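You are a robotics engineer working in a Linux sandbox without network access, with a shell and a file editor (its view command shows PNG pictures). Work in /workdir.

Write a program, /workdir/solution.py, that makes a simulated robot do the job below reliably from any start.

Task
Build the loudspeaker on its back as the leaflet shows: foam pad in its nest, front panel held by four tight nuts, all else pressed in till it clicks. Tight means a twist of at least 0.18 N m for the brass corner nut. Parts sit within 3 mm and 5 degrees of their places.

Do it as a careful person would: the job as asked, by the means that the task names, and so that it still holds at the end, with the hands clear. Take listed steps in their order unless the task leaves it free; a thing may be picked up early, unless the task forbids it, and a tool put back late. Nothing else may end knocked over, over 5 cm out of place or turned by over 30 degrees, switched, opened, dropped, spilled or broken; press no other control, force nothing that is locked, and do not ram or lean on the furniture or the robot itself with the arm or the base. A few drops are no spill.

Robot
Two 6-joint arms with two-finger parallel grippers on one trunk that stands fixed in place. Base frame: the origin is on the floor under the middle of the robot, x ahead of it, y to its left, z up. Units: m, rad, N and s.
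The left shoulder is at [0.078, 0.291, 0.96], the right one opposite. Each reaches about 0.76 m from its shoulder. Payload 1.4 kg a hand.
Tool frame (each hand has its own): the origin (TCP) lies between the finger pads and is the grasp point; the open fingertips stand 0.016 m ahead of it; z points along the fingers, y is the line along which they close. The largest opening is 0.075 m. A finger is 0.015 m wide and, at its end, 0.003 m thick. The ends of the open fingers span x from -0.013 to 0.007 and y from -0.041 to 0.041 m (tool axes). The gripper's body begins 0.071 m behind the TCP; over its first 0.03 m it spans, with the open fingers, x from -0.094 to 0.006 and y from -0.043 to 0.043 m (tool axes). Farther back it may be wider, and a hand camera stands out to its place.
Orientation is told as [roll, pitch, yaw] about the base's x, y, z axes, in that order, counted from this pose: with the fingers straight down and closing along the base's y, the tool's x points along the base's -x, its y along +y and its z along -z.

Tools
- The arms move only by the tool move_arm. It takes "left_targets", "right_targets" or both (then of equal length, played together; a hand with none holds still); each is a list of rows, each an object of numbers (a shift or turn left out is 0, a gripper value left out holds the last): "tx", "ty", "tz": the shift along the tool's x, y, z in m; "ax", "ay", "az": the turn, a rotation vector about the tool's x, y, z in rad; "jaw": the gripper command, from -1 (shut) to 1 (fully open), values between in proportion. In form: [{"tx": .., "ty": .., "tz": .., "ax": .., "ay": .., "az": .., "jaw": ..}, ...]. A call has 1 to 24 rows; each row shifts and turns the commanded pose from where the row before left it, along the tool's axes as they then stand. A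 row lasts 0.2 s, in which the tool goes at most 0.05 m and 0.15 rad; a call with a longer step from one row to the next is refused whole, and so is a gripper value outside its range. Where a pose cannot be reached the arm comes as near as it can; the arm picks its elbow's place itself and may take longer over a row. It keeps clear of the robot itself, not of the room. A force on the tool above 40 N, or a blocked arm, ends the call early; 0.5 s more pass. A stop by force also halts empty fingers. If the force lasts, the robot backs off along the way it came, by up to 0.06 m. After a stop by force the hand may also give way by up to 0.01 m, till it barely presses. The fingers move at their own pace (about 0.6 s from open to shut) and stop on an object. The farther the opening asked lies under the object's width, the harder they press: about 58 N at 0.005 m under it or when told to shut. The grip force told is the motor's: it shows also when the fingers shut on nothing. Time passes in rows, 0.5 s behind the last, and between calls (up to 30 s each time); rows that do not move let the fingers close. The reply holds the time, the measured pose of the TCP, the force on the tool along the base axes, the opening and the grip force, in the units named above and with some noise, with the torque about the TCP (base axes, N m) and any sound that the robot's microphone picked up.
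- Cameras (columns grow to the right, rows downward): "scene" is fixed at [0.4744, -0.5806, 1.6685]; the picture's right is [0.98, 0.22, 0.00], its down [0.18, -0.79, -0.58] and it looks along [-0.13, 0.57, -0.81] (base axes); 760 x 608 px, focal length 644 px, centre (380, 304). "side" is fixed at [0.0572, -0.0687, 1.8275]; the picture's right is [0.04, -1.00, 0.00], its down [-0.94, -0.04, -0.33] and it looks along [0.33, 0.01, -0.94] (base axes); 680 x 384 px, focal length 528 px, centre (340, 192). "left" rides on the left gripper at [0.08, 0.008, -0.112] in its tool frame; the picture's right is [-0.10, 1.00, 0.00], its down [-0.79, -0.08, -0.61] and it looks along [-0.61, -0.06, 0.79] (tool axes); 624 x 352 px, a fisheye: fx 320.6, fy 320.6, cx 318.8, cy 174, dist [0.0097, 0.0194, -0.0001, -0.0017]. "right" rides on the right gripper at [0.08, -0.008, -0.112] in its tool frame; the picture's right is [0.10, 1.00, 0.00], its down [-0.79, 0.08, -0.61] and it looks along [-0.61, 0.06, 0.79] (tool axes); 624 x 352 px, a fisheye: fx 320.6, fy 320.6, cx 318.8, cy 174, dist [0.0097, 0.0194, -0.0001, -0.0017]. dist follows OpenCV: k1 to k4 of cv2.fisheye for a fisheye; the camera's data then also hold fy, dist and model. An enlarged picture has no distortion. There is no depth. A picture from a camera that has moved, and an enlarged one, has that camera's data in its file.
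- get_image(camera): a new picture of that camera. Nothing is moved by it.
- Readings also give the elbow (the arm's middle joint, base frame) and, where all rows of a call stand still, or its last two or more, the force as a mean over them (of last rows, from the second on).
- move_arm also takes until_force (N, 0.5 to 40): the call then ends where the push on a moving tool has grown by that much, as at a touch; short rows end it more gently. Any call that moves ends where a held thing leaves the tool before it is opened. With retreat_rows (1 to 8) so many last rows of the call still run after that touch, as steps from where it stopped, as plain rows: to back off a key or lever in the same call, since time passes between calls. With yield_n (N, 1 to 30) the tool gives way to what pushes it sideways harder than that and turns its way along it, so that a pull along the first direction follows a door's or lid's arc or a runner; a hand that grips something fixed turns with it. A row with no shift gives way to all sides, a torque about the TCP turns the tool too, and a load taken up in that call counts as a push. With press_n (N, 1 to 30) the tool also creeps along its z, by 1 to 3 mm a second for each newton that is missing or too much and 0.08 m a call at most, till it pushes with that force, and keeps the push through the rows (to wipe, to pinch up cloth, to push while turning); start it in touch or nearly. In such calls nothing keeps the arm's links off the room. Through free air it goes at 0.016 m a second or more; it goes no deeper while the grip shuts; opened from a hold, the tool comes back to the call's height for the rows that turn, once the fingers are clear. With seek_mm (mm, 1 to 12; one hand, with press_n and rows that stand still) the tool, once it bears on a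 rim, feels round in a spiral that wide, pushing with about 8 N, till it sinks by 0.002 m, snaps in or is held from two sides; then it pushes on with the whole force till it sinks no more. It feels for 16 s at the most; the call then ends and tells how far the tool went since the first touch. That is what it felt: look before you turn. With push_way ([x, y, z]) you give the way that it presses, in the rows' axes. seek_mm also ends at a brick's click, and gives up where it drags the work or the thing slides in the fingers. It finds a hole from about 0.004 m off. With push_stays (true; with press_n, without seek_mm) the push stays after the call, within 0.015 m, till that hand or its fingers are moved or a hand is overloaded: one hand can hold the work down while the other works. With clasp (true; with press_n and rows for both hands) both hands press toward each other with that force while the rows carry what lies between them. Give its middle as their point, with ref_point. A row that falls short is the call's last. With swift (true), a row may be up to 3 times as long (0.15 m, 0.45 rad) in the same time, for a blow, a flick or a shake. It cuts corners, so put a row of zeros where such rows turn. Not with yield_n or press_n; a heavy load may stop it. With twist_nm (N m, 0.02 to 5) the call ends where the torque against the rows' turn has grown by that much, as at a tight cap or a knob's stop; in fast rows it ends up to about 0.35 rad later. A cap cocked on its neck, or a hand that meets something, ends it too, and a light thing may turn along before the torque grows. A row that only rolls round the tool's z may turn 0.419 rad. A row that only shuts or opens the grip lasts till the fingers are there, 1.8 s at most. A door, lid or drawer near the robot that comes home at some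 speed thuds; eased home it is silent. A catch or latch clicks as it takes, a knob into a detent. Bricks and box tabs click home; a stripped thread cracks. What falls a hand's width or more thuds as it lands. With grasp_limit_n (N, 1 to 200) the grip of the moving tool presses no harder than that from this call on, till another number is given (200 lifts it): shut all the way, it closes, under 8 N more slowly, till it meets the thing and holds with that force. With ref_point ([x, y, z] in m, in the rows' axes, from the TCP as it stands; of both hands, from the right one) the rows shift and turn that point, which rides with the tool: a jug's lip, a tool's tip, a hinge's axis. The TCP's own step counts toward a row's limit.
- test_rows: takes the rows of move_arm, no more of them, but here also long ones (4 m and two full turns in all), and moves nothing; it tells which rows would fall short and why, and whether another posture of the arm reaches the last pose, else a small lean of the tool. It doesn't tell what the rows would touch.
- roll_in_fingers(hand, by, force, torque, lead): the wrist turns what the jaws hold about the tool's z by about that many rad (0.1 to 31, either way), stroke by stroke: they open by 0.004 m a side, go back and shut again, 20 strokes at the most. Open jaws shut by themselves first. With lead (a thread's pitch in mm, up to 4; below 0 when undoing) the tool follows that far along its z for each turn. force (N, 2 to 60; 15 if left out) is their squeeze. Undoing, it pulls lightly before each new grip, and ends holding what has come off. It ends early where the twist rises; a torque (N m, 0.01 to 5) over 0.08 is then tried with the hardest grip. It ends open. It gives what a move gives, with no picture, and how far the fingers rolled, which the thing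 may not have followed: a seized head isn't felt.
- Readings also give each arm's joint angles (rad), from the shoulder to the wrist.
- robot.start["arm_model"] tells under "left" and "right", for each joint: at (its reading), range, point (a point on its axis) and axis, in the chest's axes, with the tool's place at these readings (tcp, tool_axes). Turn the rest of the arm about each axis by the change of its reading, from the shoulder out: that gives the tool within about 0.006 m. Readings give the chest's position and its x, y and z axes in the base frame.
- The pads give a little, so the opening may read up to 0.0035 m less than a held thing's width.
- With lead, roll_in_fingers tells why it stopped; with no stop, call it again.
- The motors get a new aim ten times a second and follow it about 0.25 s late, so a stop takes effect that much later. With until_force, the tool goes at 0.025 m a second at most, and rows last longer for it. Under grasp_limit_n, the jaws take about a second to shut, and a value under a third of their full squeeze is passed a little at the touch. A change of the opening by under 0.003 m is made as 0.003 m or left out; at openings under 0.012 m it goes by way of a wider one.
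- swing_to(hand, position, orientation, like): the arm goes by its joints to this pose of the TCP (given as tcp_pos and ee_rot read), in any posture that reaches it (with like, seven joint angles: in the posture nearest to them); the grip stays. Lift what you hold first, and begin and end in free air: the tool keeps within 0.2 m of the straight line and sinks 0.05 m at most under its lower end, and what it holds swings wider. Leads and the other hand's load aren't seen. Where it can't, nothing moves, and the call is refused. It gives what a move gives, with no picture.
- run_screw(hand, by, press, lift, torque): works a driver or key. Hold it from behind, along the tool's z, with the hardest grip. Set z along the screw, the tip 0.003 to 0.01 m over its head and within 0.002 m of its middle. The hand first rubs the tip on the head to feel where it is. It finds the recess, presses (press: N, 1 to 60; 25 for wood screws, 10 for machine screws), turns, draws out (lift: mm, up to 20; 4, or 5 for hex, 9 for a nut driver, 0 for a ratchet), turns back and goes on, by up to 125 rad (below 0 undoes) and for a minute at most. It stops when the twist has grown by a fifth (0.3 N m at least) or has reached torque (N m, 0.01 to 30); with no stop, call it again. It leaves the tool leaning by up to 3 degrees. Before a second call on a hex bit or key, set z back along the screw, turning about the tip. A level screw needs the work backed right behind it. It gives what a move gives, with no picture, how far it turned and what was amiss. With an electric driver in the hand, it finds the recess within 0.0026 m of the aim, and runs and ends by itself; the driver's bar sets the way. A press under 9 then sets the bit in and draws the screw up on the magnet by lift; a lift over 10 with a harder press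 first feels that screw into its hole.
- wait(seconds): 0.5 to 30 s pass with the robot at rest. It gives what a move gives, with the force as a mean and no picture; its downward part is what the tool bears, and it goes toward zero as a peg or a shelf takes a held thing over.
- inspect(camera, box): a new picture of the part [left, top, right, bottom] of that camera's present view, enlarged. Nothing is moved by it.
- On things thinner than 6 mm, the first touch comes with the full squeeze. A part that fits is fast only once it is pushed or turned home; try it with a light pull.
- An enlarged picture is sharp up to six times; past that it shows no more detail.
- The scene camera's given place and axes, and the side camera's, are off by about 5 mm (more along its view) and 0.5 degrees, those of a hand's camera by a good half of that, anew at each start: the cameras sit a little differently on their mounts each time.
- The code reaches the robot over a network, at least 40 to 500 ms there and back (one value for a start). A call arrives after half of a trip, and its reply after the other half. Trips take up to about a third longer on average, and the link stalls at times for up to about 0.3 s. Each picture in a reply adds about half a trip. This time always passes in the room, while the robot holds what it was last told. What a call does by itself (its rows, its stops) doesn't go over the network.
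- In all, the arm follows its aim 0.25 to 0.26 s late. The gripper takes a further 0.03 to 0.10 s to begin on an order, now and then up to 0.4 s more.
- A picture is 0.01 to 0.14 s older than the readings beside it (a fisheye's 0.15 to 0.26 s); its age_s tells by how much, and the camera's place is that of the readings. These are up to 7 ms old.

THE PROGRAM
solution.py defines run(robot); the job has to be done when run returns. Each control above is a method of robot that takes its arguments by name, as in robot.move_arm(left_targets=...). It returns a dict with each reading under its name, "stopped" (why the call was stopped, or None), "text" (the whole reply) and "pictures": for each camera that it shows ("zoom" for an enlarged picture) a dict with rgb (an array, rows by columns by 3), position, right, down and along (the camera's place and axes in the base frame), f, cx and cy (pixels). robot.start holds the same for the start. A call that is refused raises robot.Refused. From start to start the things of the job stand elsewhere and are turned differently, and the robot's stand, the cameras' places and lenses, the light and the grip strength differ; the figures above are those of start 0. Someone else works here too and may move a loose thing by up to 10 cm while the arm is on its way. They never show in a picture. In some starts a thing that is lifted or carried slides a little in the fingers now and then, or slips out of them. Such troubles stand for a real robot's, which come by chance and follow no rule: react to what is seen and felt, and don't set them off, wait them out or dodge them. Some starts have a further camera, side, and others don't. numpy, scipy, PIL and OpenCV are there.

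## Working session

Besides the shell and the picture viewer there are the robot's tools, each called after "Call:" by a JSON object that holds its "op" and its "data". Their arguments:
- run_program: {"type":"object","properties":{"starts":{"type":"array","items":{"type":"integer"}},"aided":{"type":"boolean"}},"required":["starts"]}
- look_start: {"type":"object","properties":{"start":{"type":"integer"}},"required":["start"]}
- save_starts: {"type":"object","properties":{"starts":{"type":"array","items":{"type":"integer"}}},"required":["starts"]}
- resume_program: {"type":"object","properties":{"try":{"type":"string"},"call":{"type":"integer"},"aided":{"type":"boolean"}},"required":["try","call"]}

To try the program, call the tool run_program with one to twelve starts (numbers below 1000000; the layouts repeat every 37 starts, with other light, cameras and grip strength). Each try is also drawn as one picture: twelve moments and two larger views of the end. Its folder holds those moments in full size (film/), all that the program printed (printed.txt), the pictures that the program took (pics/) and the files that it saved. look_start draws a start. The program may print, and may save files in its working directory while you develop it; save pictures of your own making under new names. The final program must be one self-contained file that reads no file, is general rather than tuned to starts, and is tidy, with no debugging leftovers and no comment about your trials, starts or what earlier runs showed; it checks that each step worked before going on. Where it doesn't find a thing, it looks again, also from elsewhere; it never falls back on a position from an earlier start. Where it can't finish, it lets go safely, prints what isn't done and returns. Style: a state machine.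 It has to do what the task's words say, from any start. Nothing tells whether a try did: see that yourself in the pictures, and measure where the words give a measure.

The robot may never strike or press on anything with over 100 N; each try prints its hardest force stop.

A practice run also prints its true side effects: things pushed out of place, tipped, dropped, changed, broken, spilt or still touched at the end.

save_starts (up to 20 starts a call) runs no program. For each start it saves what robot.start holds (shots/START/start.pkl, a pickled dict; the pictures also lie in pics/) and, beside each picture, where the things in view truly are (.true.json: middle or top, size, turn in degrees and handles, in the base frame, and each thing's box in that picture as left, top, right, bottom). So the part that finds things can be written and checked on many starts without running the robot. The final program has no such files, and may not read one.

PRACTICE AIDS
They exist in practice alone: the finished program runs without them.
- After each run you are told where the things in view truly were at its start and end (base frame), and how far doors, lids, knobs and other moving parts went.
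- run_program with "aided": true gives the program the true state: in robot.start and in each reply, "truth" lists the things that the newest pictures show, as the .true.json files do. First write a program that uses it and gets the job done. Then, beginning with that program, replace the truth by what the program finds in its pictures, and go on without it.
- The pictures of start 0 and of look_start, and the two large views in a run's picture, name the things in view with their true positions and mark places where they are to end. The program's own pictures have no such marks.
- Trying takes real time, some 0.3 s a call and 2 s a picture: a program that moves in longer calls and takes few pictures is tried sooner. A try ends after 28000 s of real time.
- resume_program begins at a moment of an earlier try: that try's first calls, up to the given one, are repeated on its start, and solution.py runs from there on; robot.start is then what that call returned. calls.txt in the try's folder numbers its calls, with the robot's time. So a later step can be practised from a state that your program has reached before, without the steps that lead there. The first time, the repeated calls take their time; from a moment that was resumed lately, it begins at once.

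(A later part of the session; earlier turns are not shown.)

```bash
cd /workdir && cat src/50_scene.py; ls runs/048_start126/*.png runs/048_start126/film | head -30; cat dev/t20.py
```

```text
# ---------------------------------------------------------------- what stands where, and how to hold it

Grasps = namedtuple("Grasps", "G width cost")
Press = namedtuple("Press", "point opening ahead")
PAD_POINTS = [(-1, 6), (-1, 10), (2, 12), (-4, 12)]
PAD, FINGERTIP = np.array([0, 0, 10]) * MM, np.array([6.5, 0, 16]) * MM


def pinches(points, headings, leans, width, cost=0.0, lowest=-np.inf):
    """Tool poses that put a point of the pads on a point of the part; `lowest` bounds the fingertips from below."""
    rows = np.array([(*p, h, lean, *pad) for p in points for h in headings for lean in leans for pad in PAD_POINTS], float)
    R = leaning(*(rows[:, 3:5].T * DEG))
    p = rows[:, :3] - np.einsum("nij,nj->ni", R[..., [0, 2]], rows[:, 5:])
    keep = (p[:, 2:] + R[:, 2, [0, 2]] @ np.array([(-6.5, 6.5), (14, 16)])).min(1) >= lowest
    return Grasps(pose(R, p * MM)[keep], np.full(keep.sum(), width * MM), cost + 0.06 * (rows[keep, 6] - 6))


def joined(*grasps):
    return Grasps(*(np.concatenate(column) for column in zip(*grasps)))


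class Kind:
    """A sort of part. Lengths go in as mm.

    turns: it looks the same after 1/turns of a turn about its axis (0: after any turn)
    entry: how far above its seat it first meets it;  short: how far above its seat it is let go
    hover: from how much higher than its entry it is lined up
    lying: the tilt of its axis when it lies on its side, as it usually does
    tumbles: how else it may lie after a fall, as turns about its x and y;  righting: the grasps to set it upright then
    press: a point of its top, and with what opening and how far ahead of that point the fingertips press it home
    """

    def __init__(self, name, shape, turns, grasps=None, entry=0.0, short=0.0, lying=0.0, weight=0.0, grip=200.0,
                 clicks=True, press=None, hover=12, tumbles=(), righting=None):
        self.name, self.shape, self.turns, self.grasps = name, shape, turns, grasps
        self.entry, self.short, self.hover, self.lying = entry * MM, short * MM, hover * MM, lying * DEG
        self.weight, self.grip, self.clicks, self.soft = weight, grip, clicks, grip < 10
        self.tumbles, self.righting = [np.array([x, y, 0]) * DEG for x, y in tumbles], righting or grasps
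        self.press = press and Press(*(np.array(value) * MM for value in press))
        self.corners = shape.corners()
        self.middle = np.array([0, 0, self.corners[:, 2].max() / 2])
        self.axes = self.middle + 0.03 * np.array([Z, -Z] + [X, -X] * bool(turns))
        self.overturn = pose(turn(X * np.pi), 2 * self.middle)
        self.reach = np.linalg.norm(self.corners[:, :2], axis=1).max()
        self.size = np.linalg.norm(self.corners - self.middle, axis=1).max()
        self.zoom = "close" if self.size < 0.04 else "normal" if self.size < 0.1 else "wide"
        self.skin = np.vstack([self.corners] + [grid(*np.linspace(a[:2], b[:2], 9).T, a[2:])
                                                for solid, a, b, _ in shape.solids if solid == "box"])

    def spins(self):
        count = self.turns or 24
        return spin(np.arange(count) * 2 * np.pi / count)


def make_kinds():
    leans, any_lean, all_round = range(-35, 56, 5), range(-135, 136, 5), range(-180, 180, 5)

    def on_axis(heights, width, leans=leans, **options):
        return pinches([(0, 0, z) for z in heights], (0,), leans, width, **options)

    def by_ends(length):
        grasps = on_axis((0,), length, (0,), cost=3.0)
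        return [grasps._replace(G=pose(turn(X * angle * DEG), Z * length / 2 * MM) @ grasps.G) for angle in (90, -90)]

    web = np.degrees(np.arctan2(44, 73))
    panel = joined(
        pinches([(30, 0, 5)], (90, -90), leans, 46.5, lowest=-7),
        pinches([(-36, 56.5, 5), (-36, -56.5, 5)], (0, 180), leans, 27, 0.8, lowest=-7),
        pinches([(-94.5, 0, 5)], (90, -90), leans, 31, 3.0, lowest=-7),
        *(pinches([(13.6, 29.9 * j, 5)], (web * j + 90, web * j - 90), leans, 30, 0.4, lowest=-7) for j in (1, -1)))
    crossover = pinches([(0, 16, 21)], range(0, 360, 10), leans, 28, lowest=11)
    overturned = joined(pinches([(0, 16, 21)], range(0, 360, 90), range(-55, 76, 5), 28, lowest=11),
                        pinches([(0, 0, 2), (0, 16, 2)], (90, -90), all_round, 44, 1.0),
                        pinches([(0, 0, 2)], (0, 180), all_round, 70, 6.0))
    foam = pinches([(x, 0, 17) for x in (-12, 0, 12)], (0, 180), leans, 50, lowest=8)
    capacitor = joined(on_axis((10, 16, 21, 26), 16, any_lean), *by_ends(32))
    tube = joined(on_axis((10, 16), 24, any_lean), on_axis((34,), 30, any_lean), *by_ends(39))
    ring = pinches([(0, 46.5 * j, z) for j in (1, -1) for z in (6.5, 8)], (0,), leans, 9, lowest=2)
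    return {kind.name: kind for kind in (
        Kind("cabinet", cabinet_shape(), 1),
        Kind("crossover", crossover_shape(), 1, crossover, entry=6, weight=0.8, press=((0, 9, 28), 0, 0),
             tumbles=[(0, 108), (0, -108), (-101, 0), (147, 0), (180, 0)], righting=overturned),
        Kind("capacitor", capacitor_shape(), 0, capacitor, entry=6.3, lying=90, press=((0, 0, 32), 0, 0)),
        Kind("foam", foam_shape(), 2, foam, entry=7, grip=6, clicks=False, press=((0, 0, 26), 25, 0)),
        Kind("panel", panel_shape(), 1, panel, entry=STUD_TOP - RIM, weight=2.5, clicks=False, press=((25, 0, 9), 40, 0)),
        Kind("nut", nut_shape(), 0, on_axis((7, 9), 22.5, lowest=2), entry=STUD_TOP - FACE, short=6, weight=0.3, grip=30,
             clicks=False, hover=30, tumbles=[(0, 90)], righting=on_axis((5.5, 8), 22.5, any_lean)),
        Kind("tube", tube_shape(), 0, tube, entry=30, short=12, lying=84.3, grip=30, press=((0, 0, 39), 21.5, 0)),
        Kind("tweeter", tweeter_shape(), 0, on_axis((21, 23), 44, lowest=17), entry=15, weight=1.0,
             press=((0, 0, 25), 32, 0), tumbles=[(0, 66), (0, 85), (0, 155), (0, 180)], righting=on_axis((20,), 44, all_round)),
        Kind("woofer", woofer_shape(), 0, on_axis((51, 54), 22, lowest=45.5), entry=7.3, weight=4.5,
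             press=((0, 0, 65), 0, 0), hover=46, tumbles=[(0, 60)]),
        Kind("ring", ring_shape(), 0, ring, entry=2, short=1, press=((0, 0, 9), 75, 21)))}


# The leaflet's steps in their order: a kind of part and its seat in the cabinet (mm).
LEAFLET = ([("crossover", (52, 0, FLOOR)), ("capacitor", (52, -19, 13.7)), ("foam", (-45, 0, FLOOR)), ("panel", (0, 0, RIM))]
           + [("nut", (*STUDS[i], FACE)) for i in (2, 0, 3, 1)] + [("tube", (37, y, 63)) for y in (-44, 44)]
           + [("tweeter", (70, 0, 78)), ("woofer", (-36, 0, 51.7)), ("ring", (-36, 0, 97.5))])


class Thing:
    """A part on the table. `seated`: it has gone into the cabinet; `up`: the evidence that its top end is truly its top."""

    def __init__(self, kind, T, seated=False):
        self.kind, self.T, self.seated, self.up = kind, T, seated, 0.0
        self.failures = self.misses = self.relays = 0

    @property
    def part(self):
        return self.kind.shape, self.T

    @property
    def middle(self):
        return moved(self.T, self.kind.middle)

    def update(self, T):
        """Takes a new pose; of those that look the same, the one nearest to the old."""
        if self.kind.name == "capacitor" and T[:3, 2] @ self.T[:3, 2] < 0:
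            T = T @ self.kind.overturn
        if self.kind.turns:
            self.T = max(T @ self.kind.spins(), key=lambda same: same[:3, 0] @ self.T[:3, 0])
        else:
            self.T = pose(swing(self.T[:3, 2], T[:3, 2]) @ self.T[:3, :3], T[:3, 3])

    def flip(self):
        self.T, self.up = self.T @ self.kind.overturn, -self.up


class Relief:
    """The heights of everything on the table, to tell how clear of it a hand is."""
    ORIGIN, SIZE, MARGINS, UNIT, THINNEST = np.array([0, -0.7]), (850, 1400), (0, 2, 4, 7, 12, 18), 1e-4, 0.01

    def __init__(self, board, parts):
        self.ground = np.full(self.SIZE, (board[2, 3] - BOARD_THICKNESS * MM) / self.UNIT, np.int16)
        self.stamp(self.ground, Shape().box((*BOARD_HALF, -10), (-BOARD_HALF[0], -BOARD_HALF[1], 0)), board)
        self.layers, self.leeway = [np.zeros(self.SIZE, np.int16)], 0.0
        for shape, T in parts:
            self.stamp(self.layers[0], shape, T)
        for inner, outer in zip(self.MARGINS, self.MARGINS[1:]):
            disc = cv2.getStructuringElement(cv2.MORPH_ELLIPSE, (2 * (outer - inner) + 1,) * 2)
            self.layers.append(cv2.dilate(self.layers[-1], disc))

    def cells(self, points):
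        return np.clip(((points[..., :2] - self.ORIGIN) / MM + 0.5).astype(int), 0, np.array(self.SIZE) - 1)

    def stamp(self, heights, shape, T):
        for corners, holes in shape.hulls():
            corners = moved(T, corners)
            middle = corners.mean(0)
            corners += (corners - middle) * [1, 1, 0] * max(self.THINNEST / np.ptp(corners[:, :2], axis=0).max() - 1, 0)
            cells = self.cells(corners)
            low, high = cells.min(0), cells.max(0) + 1
            mask = np.zeros(high - low, np.uint8)
            cv2.fillConvexPoly(mask, cv2.convexHull((cells - low)[:, ::-1].astype(np.int32)), 1)
            for x, y, r in holes if abs(T[2, 2]) > 0.99 else ():
                centre = self.cells(moved(T, [x, y, 0])) - low
                cv2.circle(mask, (int(centre[1]), int(centre[0])), int(r / MM), 0, -1)
            patch, top = heights[low[0]:high[0], low[1]:high[1]], corners[:, 2].max()
            if abs(T[2, 2]) < 0.998:
                faces, places = ConvexHull(corners).equations, (np.argwhere(mask) + low) * MM + self.ORIGIN
                faces = faces[faces[:, 2] > 0.6]
                top = (-(places @ faces[:, :2].T + faces[:, 3]) / faces[:, 2]).min(1, initial=top)
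            patch[mask > 0] = np.maximum(patch[mask > 0], top / self.UNIT)

    def height(self, points, layer=0):
        i, j = np.moveaxis(self.cells(np.asarray(points)), -1, 0)
        return np.maximum(self.ground[i, j], self.layers[layer][i, j]) * self.UNIT

    def clearance(self, poses, points):
        """For each pose: how far the points stay from the things, and how far above the table or board."""
        result = np.zeros((2, len(poses)))
        for first in range(0, len(poses), 200):
            some = poses[first:first + 200]
            world = points @ np.swapaxes(some[:, :3, :3], 1, 2) + some[:, None, :3, 3]
            index, z = self.cells(world) @ (self.SIZE[1], 1), world[..., 2]
            clear = np.max([np.minimum(z - layer.take(index) * self.UNIT, (margin + 0.5) * MM)
                            for margin, layer in zip(self.MARGINS, self.layers)], 0)
            result[:, first:first + 200] = clear.min(1), (z - self.ground.take(index) * self.UNIT).min(1)
        return result + self.leeway


class Scene:
    def __init__(self, kinds, board):
        self.kinds, self.board, self.board_shape = kinds, board, board_shape()
        self.cabinet = Thing(kinds["cabinet"], board, seated=True)
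        self.panel = Thing(kinds["panel"], board @ shift(np.array(PANEL_REST) * MM))
        self.things = [self.cabinet, self.panel]
        self.trunk, self.leaflet = (trunk_shape(), np.eye(4)), (leaflet_shape(), board)

    def loose(self, name):
        return [thing for thing in self.things if thing.kind.name == name and not thing.seated]

    def add(self, thing):
        if thing.kind is self.panel.kind:
            self.panel = thing
        self.things.append(thing)

    def in_wood(self, points, kind):
        """Whether a nut seen at these points would be a peg or a rail of the board, which look much like it."""
        height = Relief(self.board, [(self.board_shape, self.board)]).height(points, 1)
        return (height > np.maximum(points[..., 2] - 0.008, self.board[2, 3] + 0.005)) & (kind.name == "nut")

    def hemmed_in(self, thing):
        """Whether a part lies between the cabinet's first place and the robot."""
        x, y, _ = moved(inv(self.board), thing.middle)
        return x < -0.11 and abs(y) < 0.13

    def under(self, point, kind):
        """The place on the ground under a point."""
        return np.r_[point[:2], self.ground(point, kind)]

    @property
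    def assembly(self):
        return [thing for thing in self.things if thing.seated]

    def move_assembly(self, T):
        """Sets the cabinet, with all that is in it, level on the board at about T."""
        move = shift(T[0, 3], T[1, 3], self.board[2, 3]) @ spin(yaw_of(T)) @ np.linalg.inv(self.cabinet.T)
        for thing in self.assembly:
            thing.T = move @ thing.T

    def parts(self, *without):
        return [thing.part for thing in self.things if thing not in without] + [(self.board_shape, self.board)]

    def relief(self, *without):
        return Relief(self.board, self.parts(*without) + [self.trunk, self.leaflet])

    def ground(self, points, kind=None):
        """The height of the surface that a part would rest on at each point."""
        surfaces = [(self.board, BOARD_HALF, 0)]
        if kind is self.panel.kind:
            surfaces += [(self.board, BOARD_HALF, PANEL_REST[2]), (self.cabinet.T, (110, 70), RIM)]
        elif kind is not self.cabinet.kind:
            surfaces += [(self.cabinet.T, (110, 70), FLOOR), (self.panel.T, (110, 70), FACE - RIM)]
            surfaces += [(thing.T, (27, 40), 6) for thing in self.assembly if thing.kind.name == "crossover"]
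        height = np.full(np.shape(points)[:-1], self.board[2, 3] - BOARD_THICKNESS * MM)
        for T, half, top in surfaces:
            over = (np.abs(moved(inv(T), points)[..., :2]) < np.array(half) * MM).all(-1)
            height = np.where(over, np.maximum(height, T[2, 3] + top * MM), height)
        return height

    def dropped(self, kind, T, tilted=False):
        """The part lowered till it rests on the ground under its middle or, if tilted, under any corner."""
        corners = moved(T, kind.corners)
        return shift(0, 0, (self.ground(corners if tilted else moved(T, kind.middle), kind) - corners[:, 2]).max()) @ T
runs/048_start126/film.png

runs/048_start126/film:
00_0s.png
01_45s.png
02_142s.png
03_230s.png
04_357s.png
05_549s.png
06_840s.png
07_1040s.png
08_1281s.png
09_1590s.png
10_2060s.png
11_2468s.png
from harness import *
import sys
for c in (103,125,196):
    restore('/workdir/runs/046_start93/ck%04d.pkl'%c,None); b=G.b; G.f=sys.stdout; t=time.process_time(); b.plan(); print(time.process_time()-t)
```

View /workdir/runs/048_start126/film/11_2468s.png

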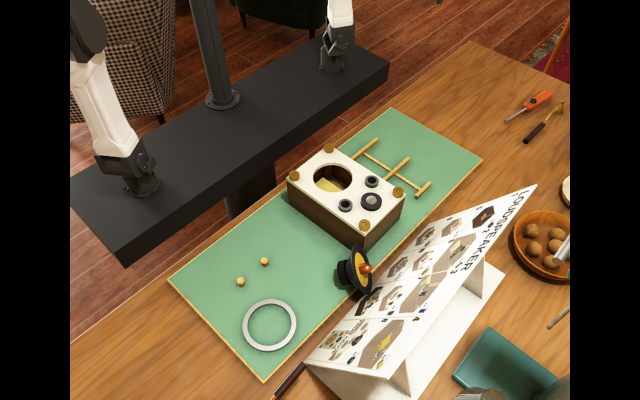

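```bash
cd /workdir && cat src/65_bench.py; grep -c "left the tool" runs/048*/log.txt; grep "left the tool" runs/04[678]*/log.txt | cut -d: -f2 | sort | uniq -c
```

```text
# ---------------------------------------------------------------- getting about and looking

PARKED = np.array([0.22, 0.52, 1.03])
# Where the left hand looks over the board from: mm from the board's middle, then heading, lean and bank in degrees.
OUTLOOKS = [(-60, 60, 200, -20, 5, 0), (0, 20, 150, 0, 25, 0), (-20, -40, 160, 10, 20, 10), (-130, 90, 140, 0, 10, 0),
            (10, 120, 150, -50, 30, 10), (-70, 170, 170, -60, 0, 0), (-70, 200, 160, -120, -12, 0),
            (-20, 270, 150, -75, 15, -15), (-110, 290, 190, 10, -10, 0), (-60, 400, 170, 20, -10, 0)]
SEARCH_ORDER = ("panel", "woofer", "ring", "foam", "crossover", "tweeter", "tube", "capacitor", "nut")
SEEN = 0.3


class Bench:
    """Both arms, and what they know of the table."""

    def __init__(self, robot):
        self.link, self.kinds = Link(robot), make_kinds()
        self.arms = [Arm(self.link, side) for side in ("left", "right")]
        self.fixed = {name: self.fixed_view(picture) for name, picture in robot.start["pictures"].items()
                      if name not in ("left", "right")}
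        self.scene, self.reviewed, self.arm, self.goal, self.mirages = None, None, self.arms[0], np.eye(4), []

    def go(self, arm, T, opening=None):
        """Takes a hand, with what it holds, to a pose by a free way."""
        self.arm, self.goal, goal = arm, T, arm.joints(T)
        if arm.calibration.rough_joints(T)[1] < 0:
            raise OutOfReach("a pose is out of the arm's reach")
        points = hand_points(max(arm.opening, opening or 0))
        if arm.held:
            points = np.vstack([points, moved(arm.H, arm.held.kind.skin)])
        up, across, down = route(arm, self.scene.relief(arm.held), goal, points) if self.scene else ([], [goal], [])
        if up:
            arm.follow(up, rest=0)
        if arm.adrift:
            arm.anchor()
        arm.follow(across, rest=0 if down else 2, opening=opening)
        if down:
            arm.follow(down)

    def park(self, *arms):
        for arm in arms:
            place = PARKED * [1, arm.sign, 1]
            T = pose(leaning(np.arctan2(*(place - arm.chain.base)[1::-1]), 15 * DEG), place)
            if np.abs(arm.joints(T) - arm.q).max() > 0.15:
                self.go(arm, T)

    def travel(self, arm, T, opening=None):
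        self.park(*(other for other in self.arms if other is not arm))
        self.go(arm, T, opening)

    def fixed_view(self, picture):
        view = View(picture)
        view.cover([hull for arm in self.arms for hull in arm.hulls()] + [hull for hull, _ in trunk_shape().hulls()])
        return view

    def find_board(self):
        """Finds the board with the fixed cameras or, failing that, with those of the hands."""
        self.scene = None
        self.park(*self.arms)
        views = [self.fixed_view(self.link("get_image", camera=name)["pictures"][name]) for name in self.fixed]
        score, board = find_board(views + list(self.fixed.values()), self.kinds, 0.007)
        for arm in self.arms:
            if score < 0.6:
                self.travel(arm, pose(leaning(-0.3 * arm.sign, 0), (0.38, 0.1 * arm.sign, 1.04)))
                score, board = max((score, board), find_board([arm.look("wide")], self.kinds, 0.05), key=lambda x: x[0])
        if score < 0.4:
            raise Trouble("the work board is not to be seen")
        self.scene, self.reviewed = Scene(self.kinds, board), board

    def outlooks(self, arm):
        """Takes a hand over its half of the board, and yields a picture from each place."""
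        relief = self.scene.relief()
        changes = grid((0, -30, 30, -60, 60), (0, 10, -10, 20), (0, 30))
        for x, y, z, heading, lean, bank in OUTLOOKS:
            places = (np.array([x, y * arm.sign, z]) + changes * [1, 0, 1]) * MM
            poses = self.scene.board @ pose(leaning(heading * arm.sign * DEG, (lean + changes[:, 1]) * DEG,
                                                    bank * arm.sign * DEG), places)
            cost = awkwardness(arm, relief, poses, MAX_OPENING, 0.02) + np.abs(changes) @ (0.03, 0.1, 0.03)
            if np.isfinite(cost.min()):
                try:
                    self.travel(arm, poses[cost.argmin()], MAX_OPENING)
                except OutOfReach:
                    arm.barred.append(self.goal)
                else:
                    yield arm.look("wide")

    def calibrate(self):
        """Learns where each hand truly is by the board and the cabinet, and returns the pictures taken for it."""
        views, landmarks = [], self.scene.parts()
        for arm in self.arms:
            arm.calibration, arm.grip_frame, arm.finger_doubt = Calibration(arm.chain), np.eye(4), 6.0
            taken = [(view, arm.learn_from(view, landmarks)) for view in self.outlooks(arm)]
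            if sum(good for _, good in taken) < 4:
                raise Trouble(f"the {arm.side} camera does not make out the cabinet")
            arm.find_fingers([view for view, _ in taken[:5]])
            views += [view for view, _ in taken]
        return views

    def find_trunk(self, views):
        """Finds the robot's own shelf in the views; the shoulders tell its place only within a centimetre."""
        T = shift(np.mean([arm.calibration.base_shift for arm in self.arms], 0))
        twists = spreads(np.diag([0.007, 0.003, 0.001]), [0.006 * Z])
        found = fit(views, [(trunk_shape(), T)], T[:3, 3], twists, self.scene.parts())
        self.scene.trunk = trunk_shape(), found.move @ T if found.score > SEEN else T

    def tiles(self):
        """Enlarged pictures of the table from those fixed cameras that show the cabinet."""
        self.park(*self.arms)
        views, board = [], self.scene.board
        for name, whole in self.fixed.items():
            tiles = []
            for y in (-0.28, 0, 0.28):
                pixels = whole.project(moved(board, [0, y, 0]) + 0.21 * around(16))
                box = np.clip([pixels.min(0), pixels.max(0)], 0, whole.free.shape[::-1]).round().astype(int)
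                if np.diff(box, axis=0).min() > 40:
                    tiles.append(self.fixed_view(self.link("inspect", camera=name, box=box.ravel().tolist())["pictures"]["zoom"]))
            found = fit(tiles, self.scene.parts(), board[:3, 3], spreads(np.eye(3) * 0.01, np.eye(3) * 0.01))
            for tile in tiles if found.score > 0.5 else ():
                tile.T, tile.blurred = inv(found.move) @ tile.T, {}
                views.append(tile)
        return views

    def views_round(self, point):
        """Pictures of the surroundings of a point from above, one from each side."""
        views = []
        for side in (Y, -Y):
            with suppress(NoWay):
                arm, T = viewpoint(self.scene, self.arms, point, 2.0, unit(Z + 0.4 * side))
                self.travel(arm, T, MAX_OPENING)
                views.append(arm.look("wide", at=point))
        return views

    def has_gone(self, thing, views):
        """Whether the views show the place of a part without the part."""
        others = self.scene.parts(thing)
        chosen = best_views(views, self.scene.under(thing.middle, thing.kind), others, 3)
        return bool(chosen) and refine(chosen, thing.kind, thing.T, others, 0.002).score < 0.4

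    def take_stock(self, views, wanted):
        """Looks for those of the wanted parts that the scene lacks, or that have gone from their places."""
        scene = self.scene
        gone = [thing for thing in scene.things if not thing.seated and self.has_gone(thing, views)]
        scene.things = [thing for thing in scene.things if thing not in gone]
        for name in SEARCH_ORDER:
            kind, missing = self.kinds[name], wanted.count(name) - len(scene.loose(name))
            if missing > 0:
                found = [sighting for sighting in search(views, scene, kind, missing, scene.things) if not any(
                    other is kind and np.linalg.norm(moved(sighting.T, kind.middle) - place) < 0.01
                    for other, place in self.mirages)]
                known = [thing for thing in gone if thing.kind is kind]
                for T, _ in distinct(kind, found + [Sighting(thing.T, 0.4) for thing in known])[:missing]:
                    scene.add(next((thing for thing in known if thing.T is T), Thing(kind, T)))

    def face(self, thing, facing=None):
        """Brings a camera close to a part, and returns that arm."""
        arm, T = viewpoint(self.scene, self.arms, thing.middle, np.clip(thing.kind.size / 0.045, 1, 1.5), facing)
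        self.travel(arm, T, MAX_OPENING)
        return arm

    def examine(self, thing, facing=None):
        """Finds the pose of a loose part from close by; tells whether the part is there."""
        scene, kind = self.scene, thing.kind
        try:
            view, others = self.face(thing, facing).look(kind.zoom, at=thing.middle), scene.parts(thing)
        except NoWay:
            return False
        found = refine([view], kind, thing.T, others, 0.003)
        if found.score < 0.6 or thing is not scene.panel:
            spot = scene.under(thing.middle, kind)
            heights = scene.relief(thing).height(spot + grid(*[np.linspace(-1, 1, 9) * (kind.size + 0.004)] * 2))
            hows = ["level"] if np.abs(heights - spot[2]).max() < 0.002 else ["level", "tilted"]
            anew, tumbled = (locate([view], scene, kind, spot, others, some) for some in (hows, ["tumbled"]))
            anew = tumbled if tumbled.score > anew.score + 0.03 else anew
            found = anew if anew.score > found.score - 0.03 else found
        return self.note(thing, found, view)

    def note(self, thing, found, view):
        """Takes over a sighting of a part, if it is credible."""
        kind, others, blue = thing.kind, self.scene.parts(thing), thing.kind.name == "capacitor"
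        if (found.score <= SEEN or self.scene.in_wood(moved(found.T, kind.middle), kind)
                or blue and not shows_blue(view, kind, found.T, others)):
            return False
        thing.update(found.T)
        if blue:
            thing.up += silver_end(view, thing, others)
        return True

    def sight_resting(self, arm, thing, lift=0.0005, tilt=0.008, perhaps=None):
        """Corrects the pose of a part from where the hand is, also trying another pose; tells whether the part is there."""
        view, guesses = arm.look(thing.kind.zoom, at=thing.middle), [thing] + [Thing(thing.kind, perhaps)] * (perhaps is not None)
        found = [track(view, guess, self.scene.parts(thing), guess.middle, np.diag([0.001, 0.001, lift]),
                       np.diag([tilt, tilt, min(0.0012 / thing.kind.reach, 0.05)])) for guess in guesses]
        return self.note(thing, max(found, key=lambda sighting: sighting.score), view)

    def sight_held(self, arm):
        """Corrects the pose of the part in the fingers, where it may have slid."""
        thing, T = arm.held, arm.T
        thing.T = T @ arm.H
        if thing.kind.soft:
            return
        shifts = np.array([0.0003 * unit(np.cross(Z, T[:3, 1])), 0.0005 * T[:3, 1], 0.001 * Z])
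        view, pad, found = arm.look(thing.kind.zoom, at=thing.middle), moved(T, PAD), None
        for angle in np.array([0, 10, -10, 22, -22, 35, -35]) * DEG:
            guess = Thing(thing.kind, pose(turn(T[:3, 1] * angle), pad) @ shift(-pad) @ thing.T)
            other = track(view, guess, self.scene.parts(thing), T[:3, 3], shifts, (T[:3, :3] * [0.01, 0.03, 0.01]).T)
            if found is None or other.score > max(found.score + 0.12, 0.55):
                found = other
            if found.score > 0.6 or not found.score:
                break
        if found.score > 0.2:
            thing.update(found.T)
            arm.H = inv(T) @ thing.T

    def sight_stud(self, arm, seat):
        """The seat of a nut, moved to where its stud stands in the panel's wider hole."""
        view = arm.look("normal", at=moved(self.scene.cabinet.T, seat[:3, 3]))
        T = self.sight_cabinet(arm, moved(self.scene.cabinet.T, seat[:3, 3]), view)
        found = fit([view], [(stud_shape(), T @ seat)], moved(T, seat[:3, 3]), spreads(np.eye(3)[:2] * 0.0007), [arm.held.part])
        return inv(T) @ found.move @ T @ seat if found.score > 0.35 else seat

    def sight_landing(self, arm, place):
        """How far from a place in the cabinet the held part has come down, and whether it was made out.

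        One picture tells the height roughly and, if the part has come down at the place's height, the rest exactly.
        """
        thing, point = arm.held, moved(self.scene.cabinet.T, place)
        thing.T, view = arm.T @ arm.H, arm.look("normal", at=point)
        point, sight = moved(self.sight_cabinet(arm, point, view), place), thing.middle - view.eye
        height = thing.T[2, 3] - point[2]
        T = shift(-sight * height * sight[2] / (sight[2] ** 2 + (2 * thing.kind.size) ** 2)) @ thing.T
        found = refine([view], thing.kind, T, self.scene.parts(thing), 0.001, 1e-5, 0.02)
        return np.r_[((found.T if found.score > 0.2 else T)[:3, 3] - point)[:2], height], found.score > 0.25

    def review_cabinet(self):
        """Looks at the cabinet from an easy posture if it seems to have moved, for a stretched arm misjudges its place."""
        if np.linalg.norm((self.scene.cabinet.T - self.reviewed)[:3, 3]) > 0.006:
            point = moved(self.scene.cabinet.T, np.array([-60, 0, RIM]) * MM)
            arm, T = viewpoint(self.scene, self.arms, point, 1.5)
            self.travel(arm, T, MAX_OPENING)
            self.reviewed = self.sight_cabinet(arm, point, arm.look("wide", at=point), 0.025)

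    def sight_cabinet(self, arm, point, view=None, spread=0.01):
        """Finds the cabinet anew round a point of it, and returns its pose as this arm sees it."""
        scene, view = self.scene, view or arm.look("wide" if arm.held is self.scene.panel else "normal", at=point)
        parts, others = [thing.part for thing in scene.assembly], scene.parts(*scene.assembly)
        found = fit([view], parts, point, spreads(np.diag([0.002, 0.002, 0.001]), np.diag([0.004, 0.004, 0.01])), others)
        if found.score < 0.55:
            twists = spreads(np.diag([spread, spread, 0.002]), np.diag([0.005, 0.005, 5 * spread]))
            wider = fit_hard([view], parts, point, twists, others, 0.55, round(spread / MM))
            found = wider if wider.score > found.score + 0.05 else found
        if found.score < 0.35:
            self.reviewed = np.eye(4)
            raise Trouble("the cabinet is not where it was")
        T = found.move @ scene.cabinet.T
        scene.move_assembly(T)
        return T
runs/048_start113/log.txt:1
runs/048_start114/log.txt:0
runs/048_start121/log.txt:8
runs/048_start122/log.txt:2
runs/048_start125/log.txt:1
runs/048_start126/log.txt:16
runs/048_start128/log.txt:0
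runs/048_start129/log.txt:2
runs/048_start132/log.txt:0
runs/048_start133/log.txt:0
runs/048_start135/log.txt:0
runs/048_start136/log.txt:5
      1       ! 1053 stopped in row 7 (right hand)
      1       ! 1076 heard
      1       ! 1117 heard
      1       ! 1119 heard
      1       ! 1123 heard
      1       ! 1150 stopped in row 7 (right hand)
      1       ! 1171 stopped in row 5 (right hand)
      1       ! 1239 heard
      1       ! 161 stopped in row 5 (right hand)
      1       ! 166 stopped in row 7 (left hand)
      1       ! 282 stopped in row 6 (right hand)
      1       ! 312 heard
      1       ! 331 stopped in row 13 (left hand)
      1       ! 350 stopped in row 16 (right hand)
      1       ! 357 stopped in row 9 (left hand)
      1       ! 367 stopped in row 12 (left hand)
      1       ! 412 stopped in row 12 (left hand)
      1       ! 418 stopped in row 8 (right hand)
      1       ! 430 stopped in row 8 (right hand)
      1       ! 441 stopped in row 6 (left hand)
      1       ! 450 stopped in row 9 (right hand)
      1       ! 454 stopped in row 7 (right hand)
      1       ! 455 heard
      1       ! 457 stopped in row 1 (left hand)
      1       ! 493 stopped in row 16 (left hand)
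      1       ! 500 stopped in row 15 (left hand)
      1       ! 501 stopped in row 1 (left hand)
      1       ! 551 stopped in row 14 (left hand)
      1       ! 556 stopped in row 17 (left hand)
      1       ! 561 stopped in row 7 (left hand)
      1       ! 570 stopped in row 13 (left hand)
      1       ! 571 stopped in row 1 (left hand)
      1       ! 625 stopped in row 2 (left hand)
      1       ! 632 stopped in row 7 (right hand)
      1       ! 632 stopped in row 8 (left hand)
      1       ! 636 stopped in row 14 (left hand)
      1       ! 645 stopped in row 14 (left hand)
      1       ! 645 stopped in row 17 (left hand)
      1       ! 650 stopped in row 9 (left hand)
      1       ! 666 stopped in row 17 (left hand)
      1       ! 69 stopped in row 6 (right hand)
      1       ! 695 stopped in row 11 (left hand)
      1       ! 695 stopped in row 9 (left hand)
      1       ! 697 stopped in row 11 (left hand)
      1       ! 721 stopped in row 10 (left hand)
      1       ! 723 stopped in row 11 (left hand)
      1       ! 752 stopped in row 5 (right hand)
      1       ! 754 stopped in row 1 (right hand)
      1       ! 755 stopped in row 17 (left hand)
      1       ! 764 stopped in row 11 (left hand)
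      1       ! 765 heard
      1       ! 784 stopped in row 12 (left hand)
      1       ! 784 stopped in row 16 (left hand)
      1       ! 804 stopped in row 14 (left hand)
      1       ! 891 stopped in row 12 (left hand)
      1       ! 916 stopped in row 9 (right hand)
      1       ! 925 stopped in row 12 (right hand)
      1       ! 934 stopped in row 8 (right hand)
      1       ! 944 stopped in row 11 (left hand)
      1       ! 993 stopped in row 5 (right hand)
      3    TROUBLE Stopped('stopped in row 1 (left hand)
      4    TROUBLE Stopped('stopped in row 1 (right hand)
      1    TROUBLE Stopped('stopped in row 2 (left hand)
      1    TROUBLE Stopped('stopped in row 23 (right hand)
      7    TROUBLE Stopped('stopped in row 5 (right hand)
      1    TROUBLE Stopped('stopped in row 6 (left hand)
      2    TROUBLE Stopped('stopped in row 6 (right hand)
      1    TROUBLE Stopped('stopped in row 7 (left hand)
      3    TROUBLE Stopped('stopped in row 7 (right hand)
      1    TROUBLE Stopped('stopped in row 8 (right hand)
      2 capacitor
      1 crossover
     11 nut
      2 ring
      3 tube
      3 tweeter
      2 woofer
```

```bash
cd /workdir && grep -n "def leaning" -A12 src/10_math.py; grep -n "def heading_of" -A6 src/*.py; cat dev/ed.py; ls runs/048_start126/ck12*; dev/sl 048_start126 917 936
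```

```text
135:def leaning(heading, lean, bank=0.0):
136-    """Tool axes with the fingers leaning by `lean` from straight down towards `heading`."""
137-    heading, lean, bank = np.broadcast_arrays(heading, lean, bank)
138-    return (turn(np.multiply.outer(heading, Z)) @ turn(np.multiply.outer(-lean, Y))
139-            @ turn(np.multiply.outer(bank, X)) @ FINGERS_DOWN)
src/10_math.py:108:def heading_of(T, near):
src/10_math.py-109-    """The heading of a hand, counted within half a turn of another."""
src/10_math.py-110-    return near + wrap(np.arctan2(-T[0, 1], T[1, 1]) - near)
src/10_math.py-111-
src/10_math.py-112-
src/10_math.py-113-def tilt_of(T):
src/10_math.py-114-    return np.arccos(np.clip(T[2, 2], -1, 1))
import glob
def sub(prefix,old,new):
    f=glob.glob('/workdir/src/%s*.py'%prefix)[0] if prefix[0].isdigit() else prefix; s=open(f).read()
    assert s.count(old)==1,(f,s.count(old),old[:60]); open(f,'w').write(s.replace(old,new))
def between(prefix,a,b,new):
    f=glob.glob('/workdir/src/%s*.py'%prefix)[0] if prefix[0].isdigit() else prefix; s=open(f).read()
    assert s.count(a)==1,(f,s.count(a),a); i=s.index(a); j=s.index(b,i+1) if b else len(s); open(f,'w').write(s[:i]+new+s[j:])
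runs/048_start126/ck1222.pkl
runs/048_start126/ck1226.pkl
runs/048_start126/ck1238.pkl
runs/048_start126/ck1239.pkl
runs/048_start126/ck1245.pkl
runs/048_start126/ck1252.pkl
runs/048_start126/ck1264.pkl
runs/048_start126/ck1267.pkl
runs/048_start126/ck1269.pkl
runs/048_start126/ck1271.pkl
runs/048_start126/ck1273.pkl
runs/048_start126/ck1275.pkl
runs/048_start126/ck1277.pkl
runs/048_start126/ck1279.pkl
runs/048_start126/ck1281.pkl
runs/048_start126/ck1283.pkl
runs/048_start126/ck1285.pkl
runs/048_start126/ck1287.pkl
runs/048_start126/ck1289.pkl
runs/048_start126/ck1291.pkl
runs/048_start126/ck1293.pkl

LOOK c1222 see r-90/-10/0 .88 t0 e(0.7 -2.6 -0.7) t0#278 
PLAN c1226 plan woofer right 1.9 final 120/0/-0 151/0/0 G [-1.0 0.0 64.0] open [44.0 44.0] 
PICK c1226 see r120/0/-1 .85 t0 e(-1.0 -0.1 -0.3) t0#279 trim 120/-1/-0 [-0.2 2.1 1.5] -> [0.9 -0.3 2.2] 2 calls jaw 0 -> 21.1 see r120/-1/0 .86 t0 e(-1.2 0.3 -0.3) t0#280 
INSERT c1238 TROUBLE Stopped('stopped in row 5 (right hand): the held thing left the tool; the commanded pose is now the measured one') 
RECOVER c1239 jaw 0 -> 0.0 jaw 12 -> 12.1 
LOOK c1245 see r-89/-10/0 .07 t2 e(51.0 51.4 5.8) t62#281 see r-0/17/-0 .10 t2 e(51.0 51.4 5.8) t62#282 
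SEARCH c1252 
```

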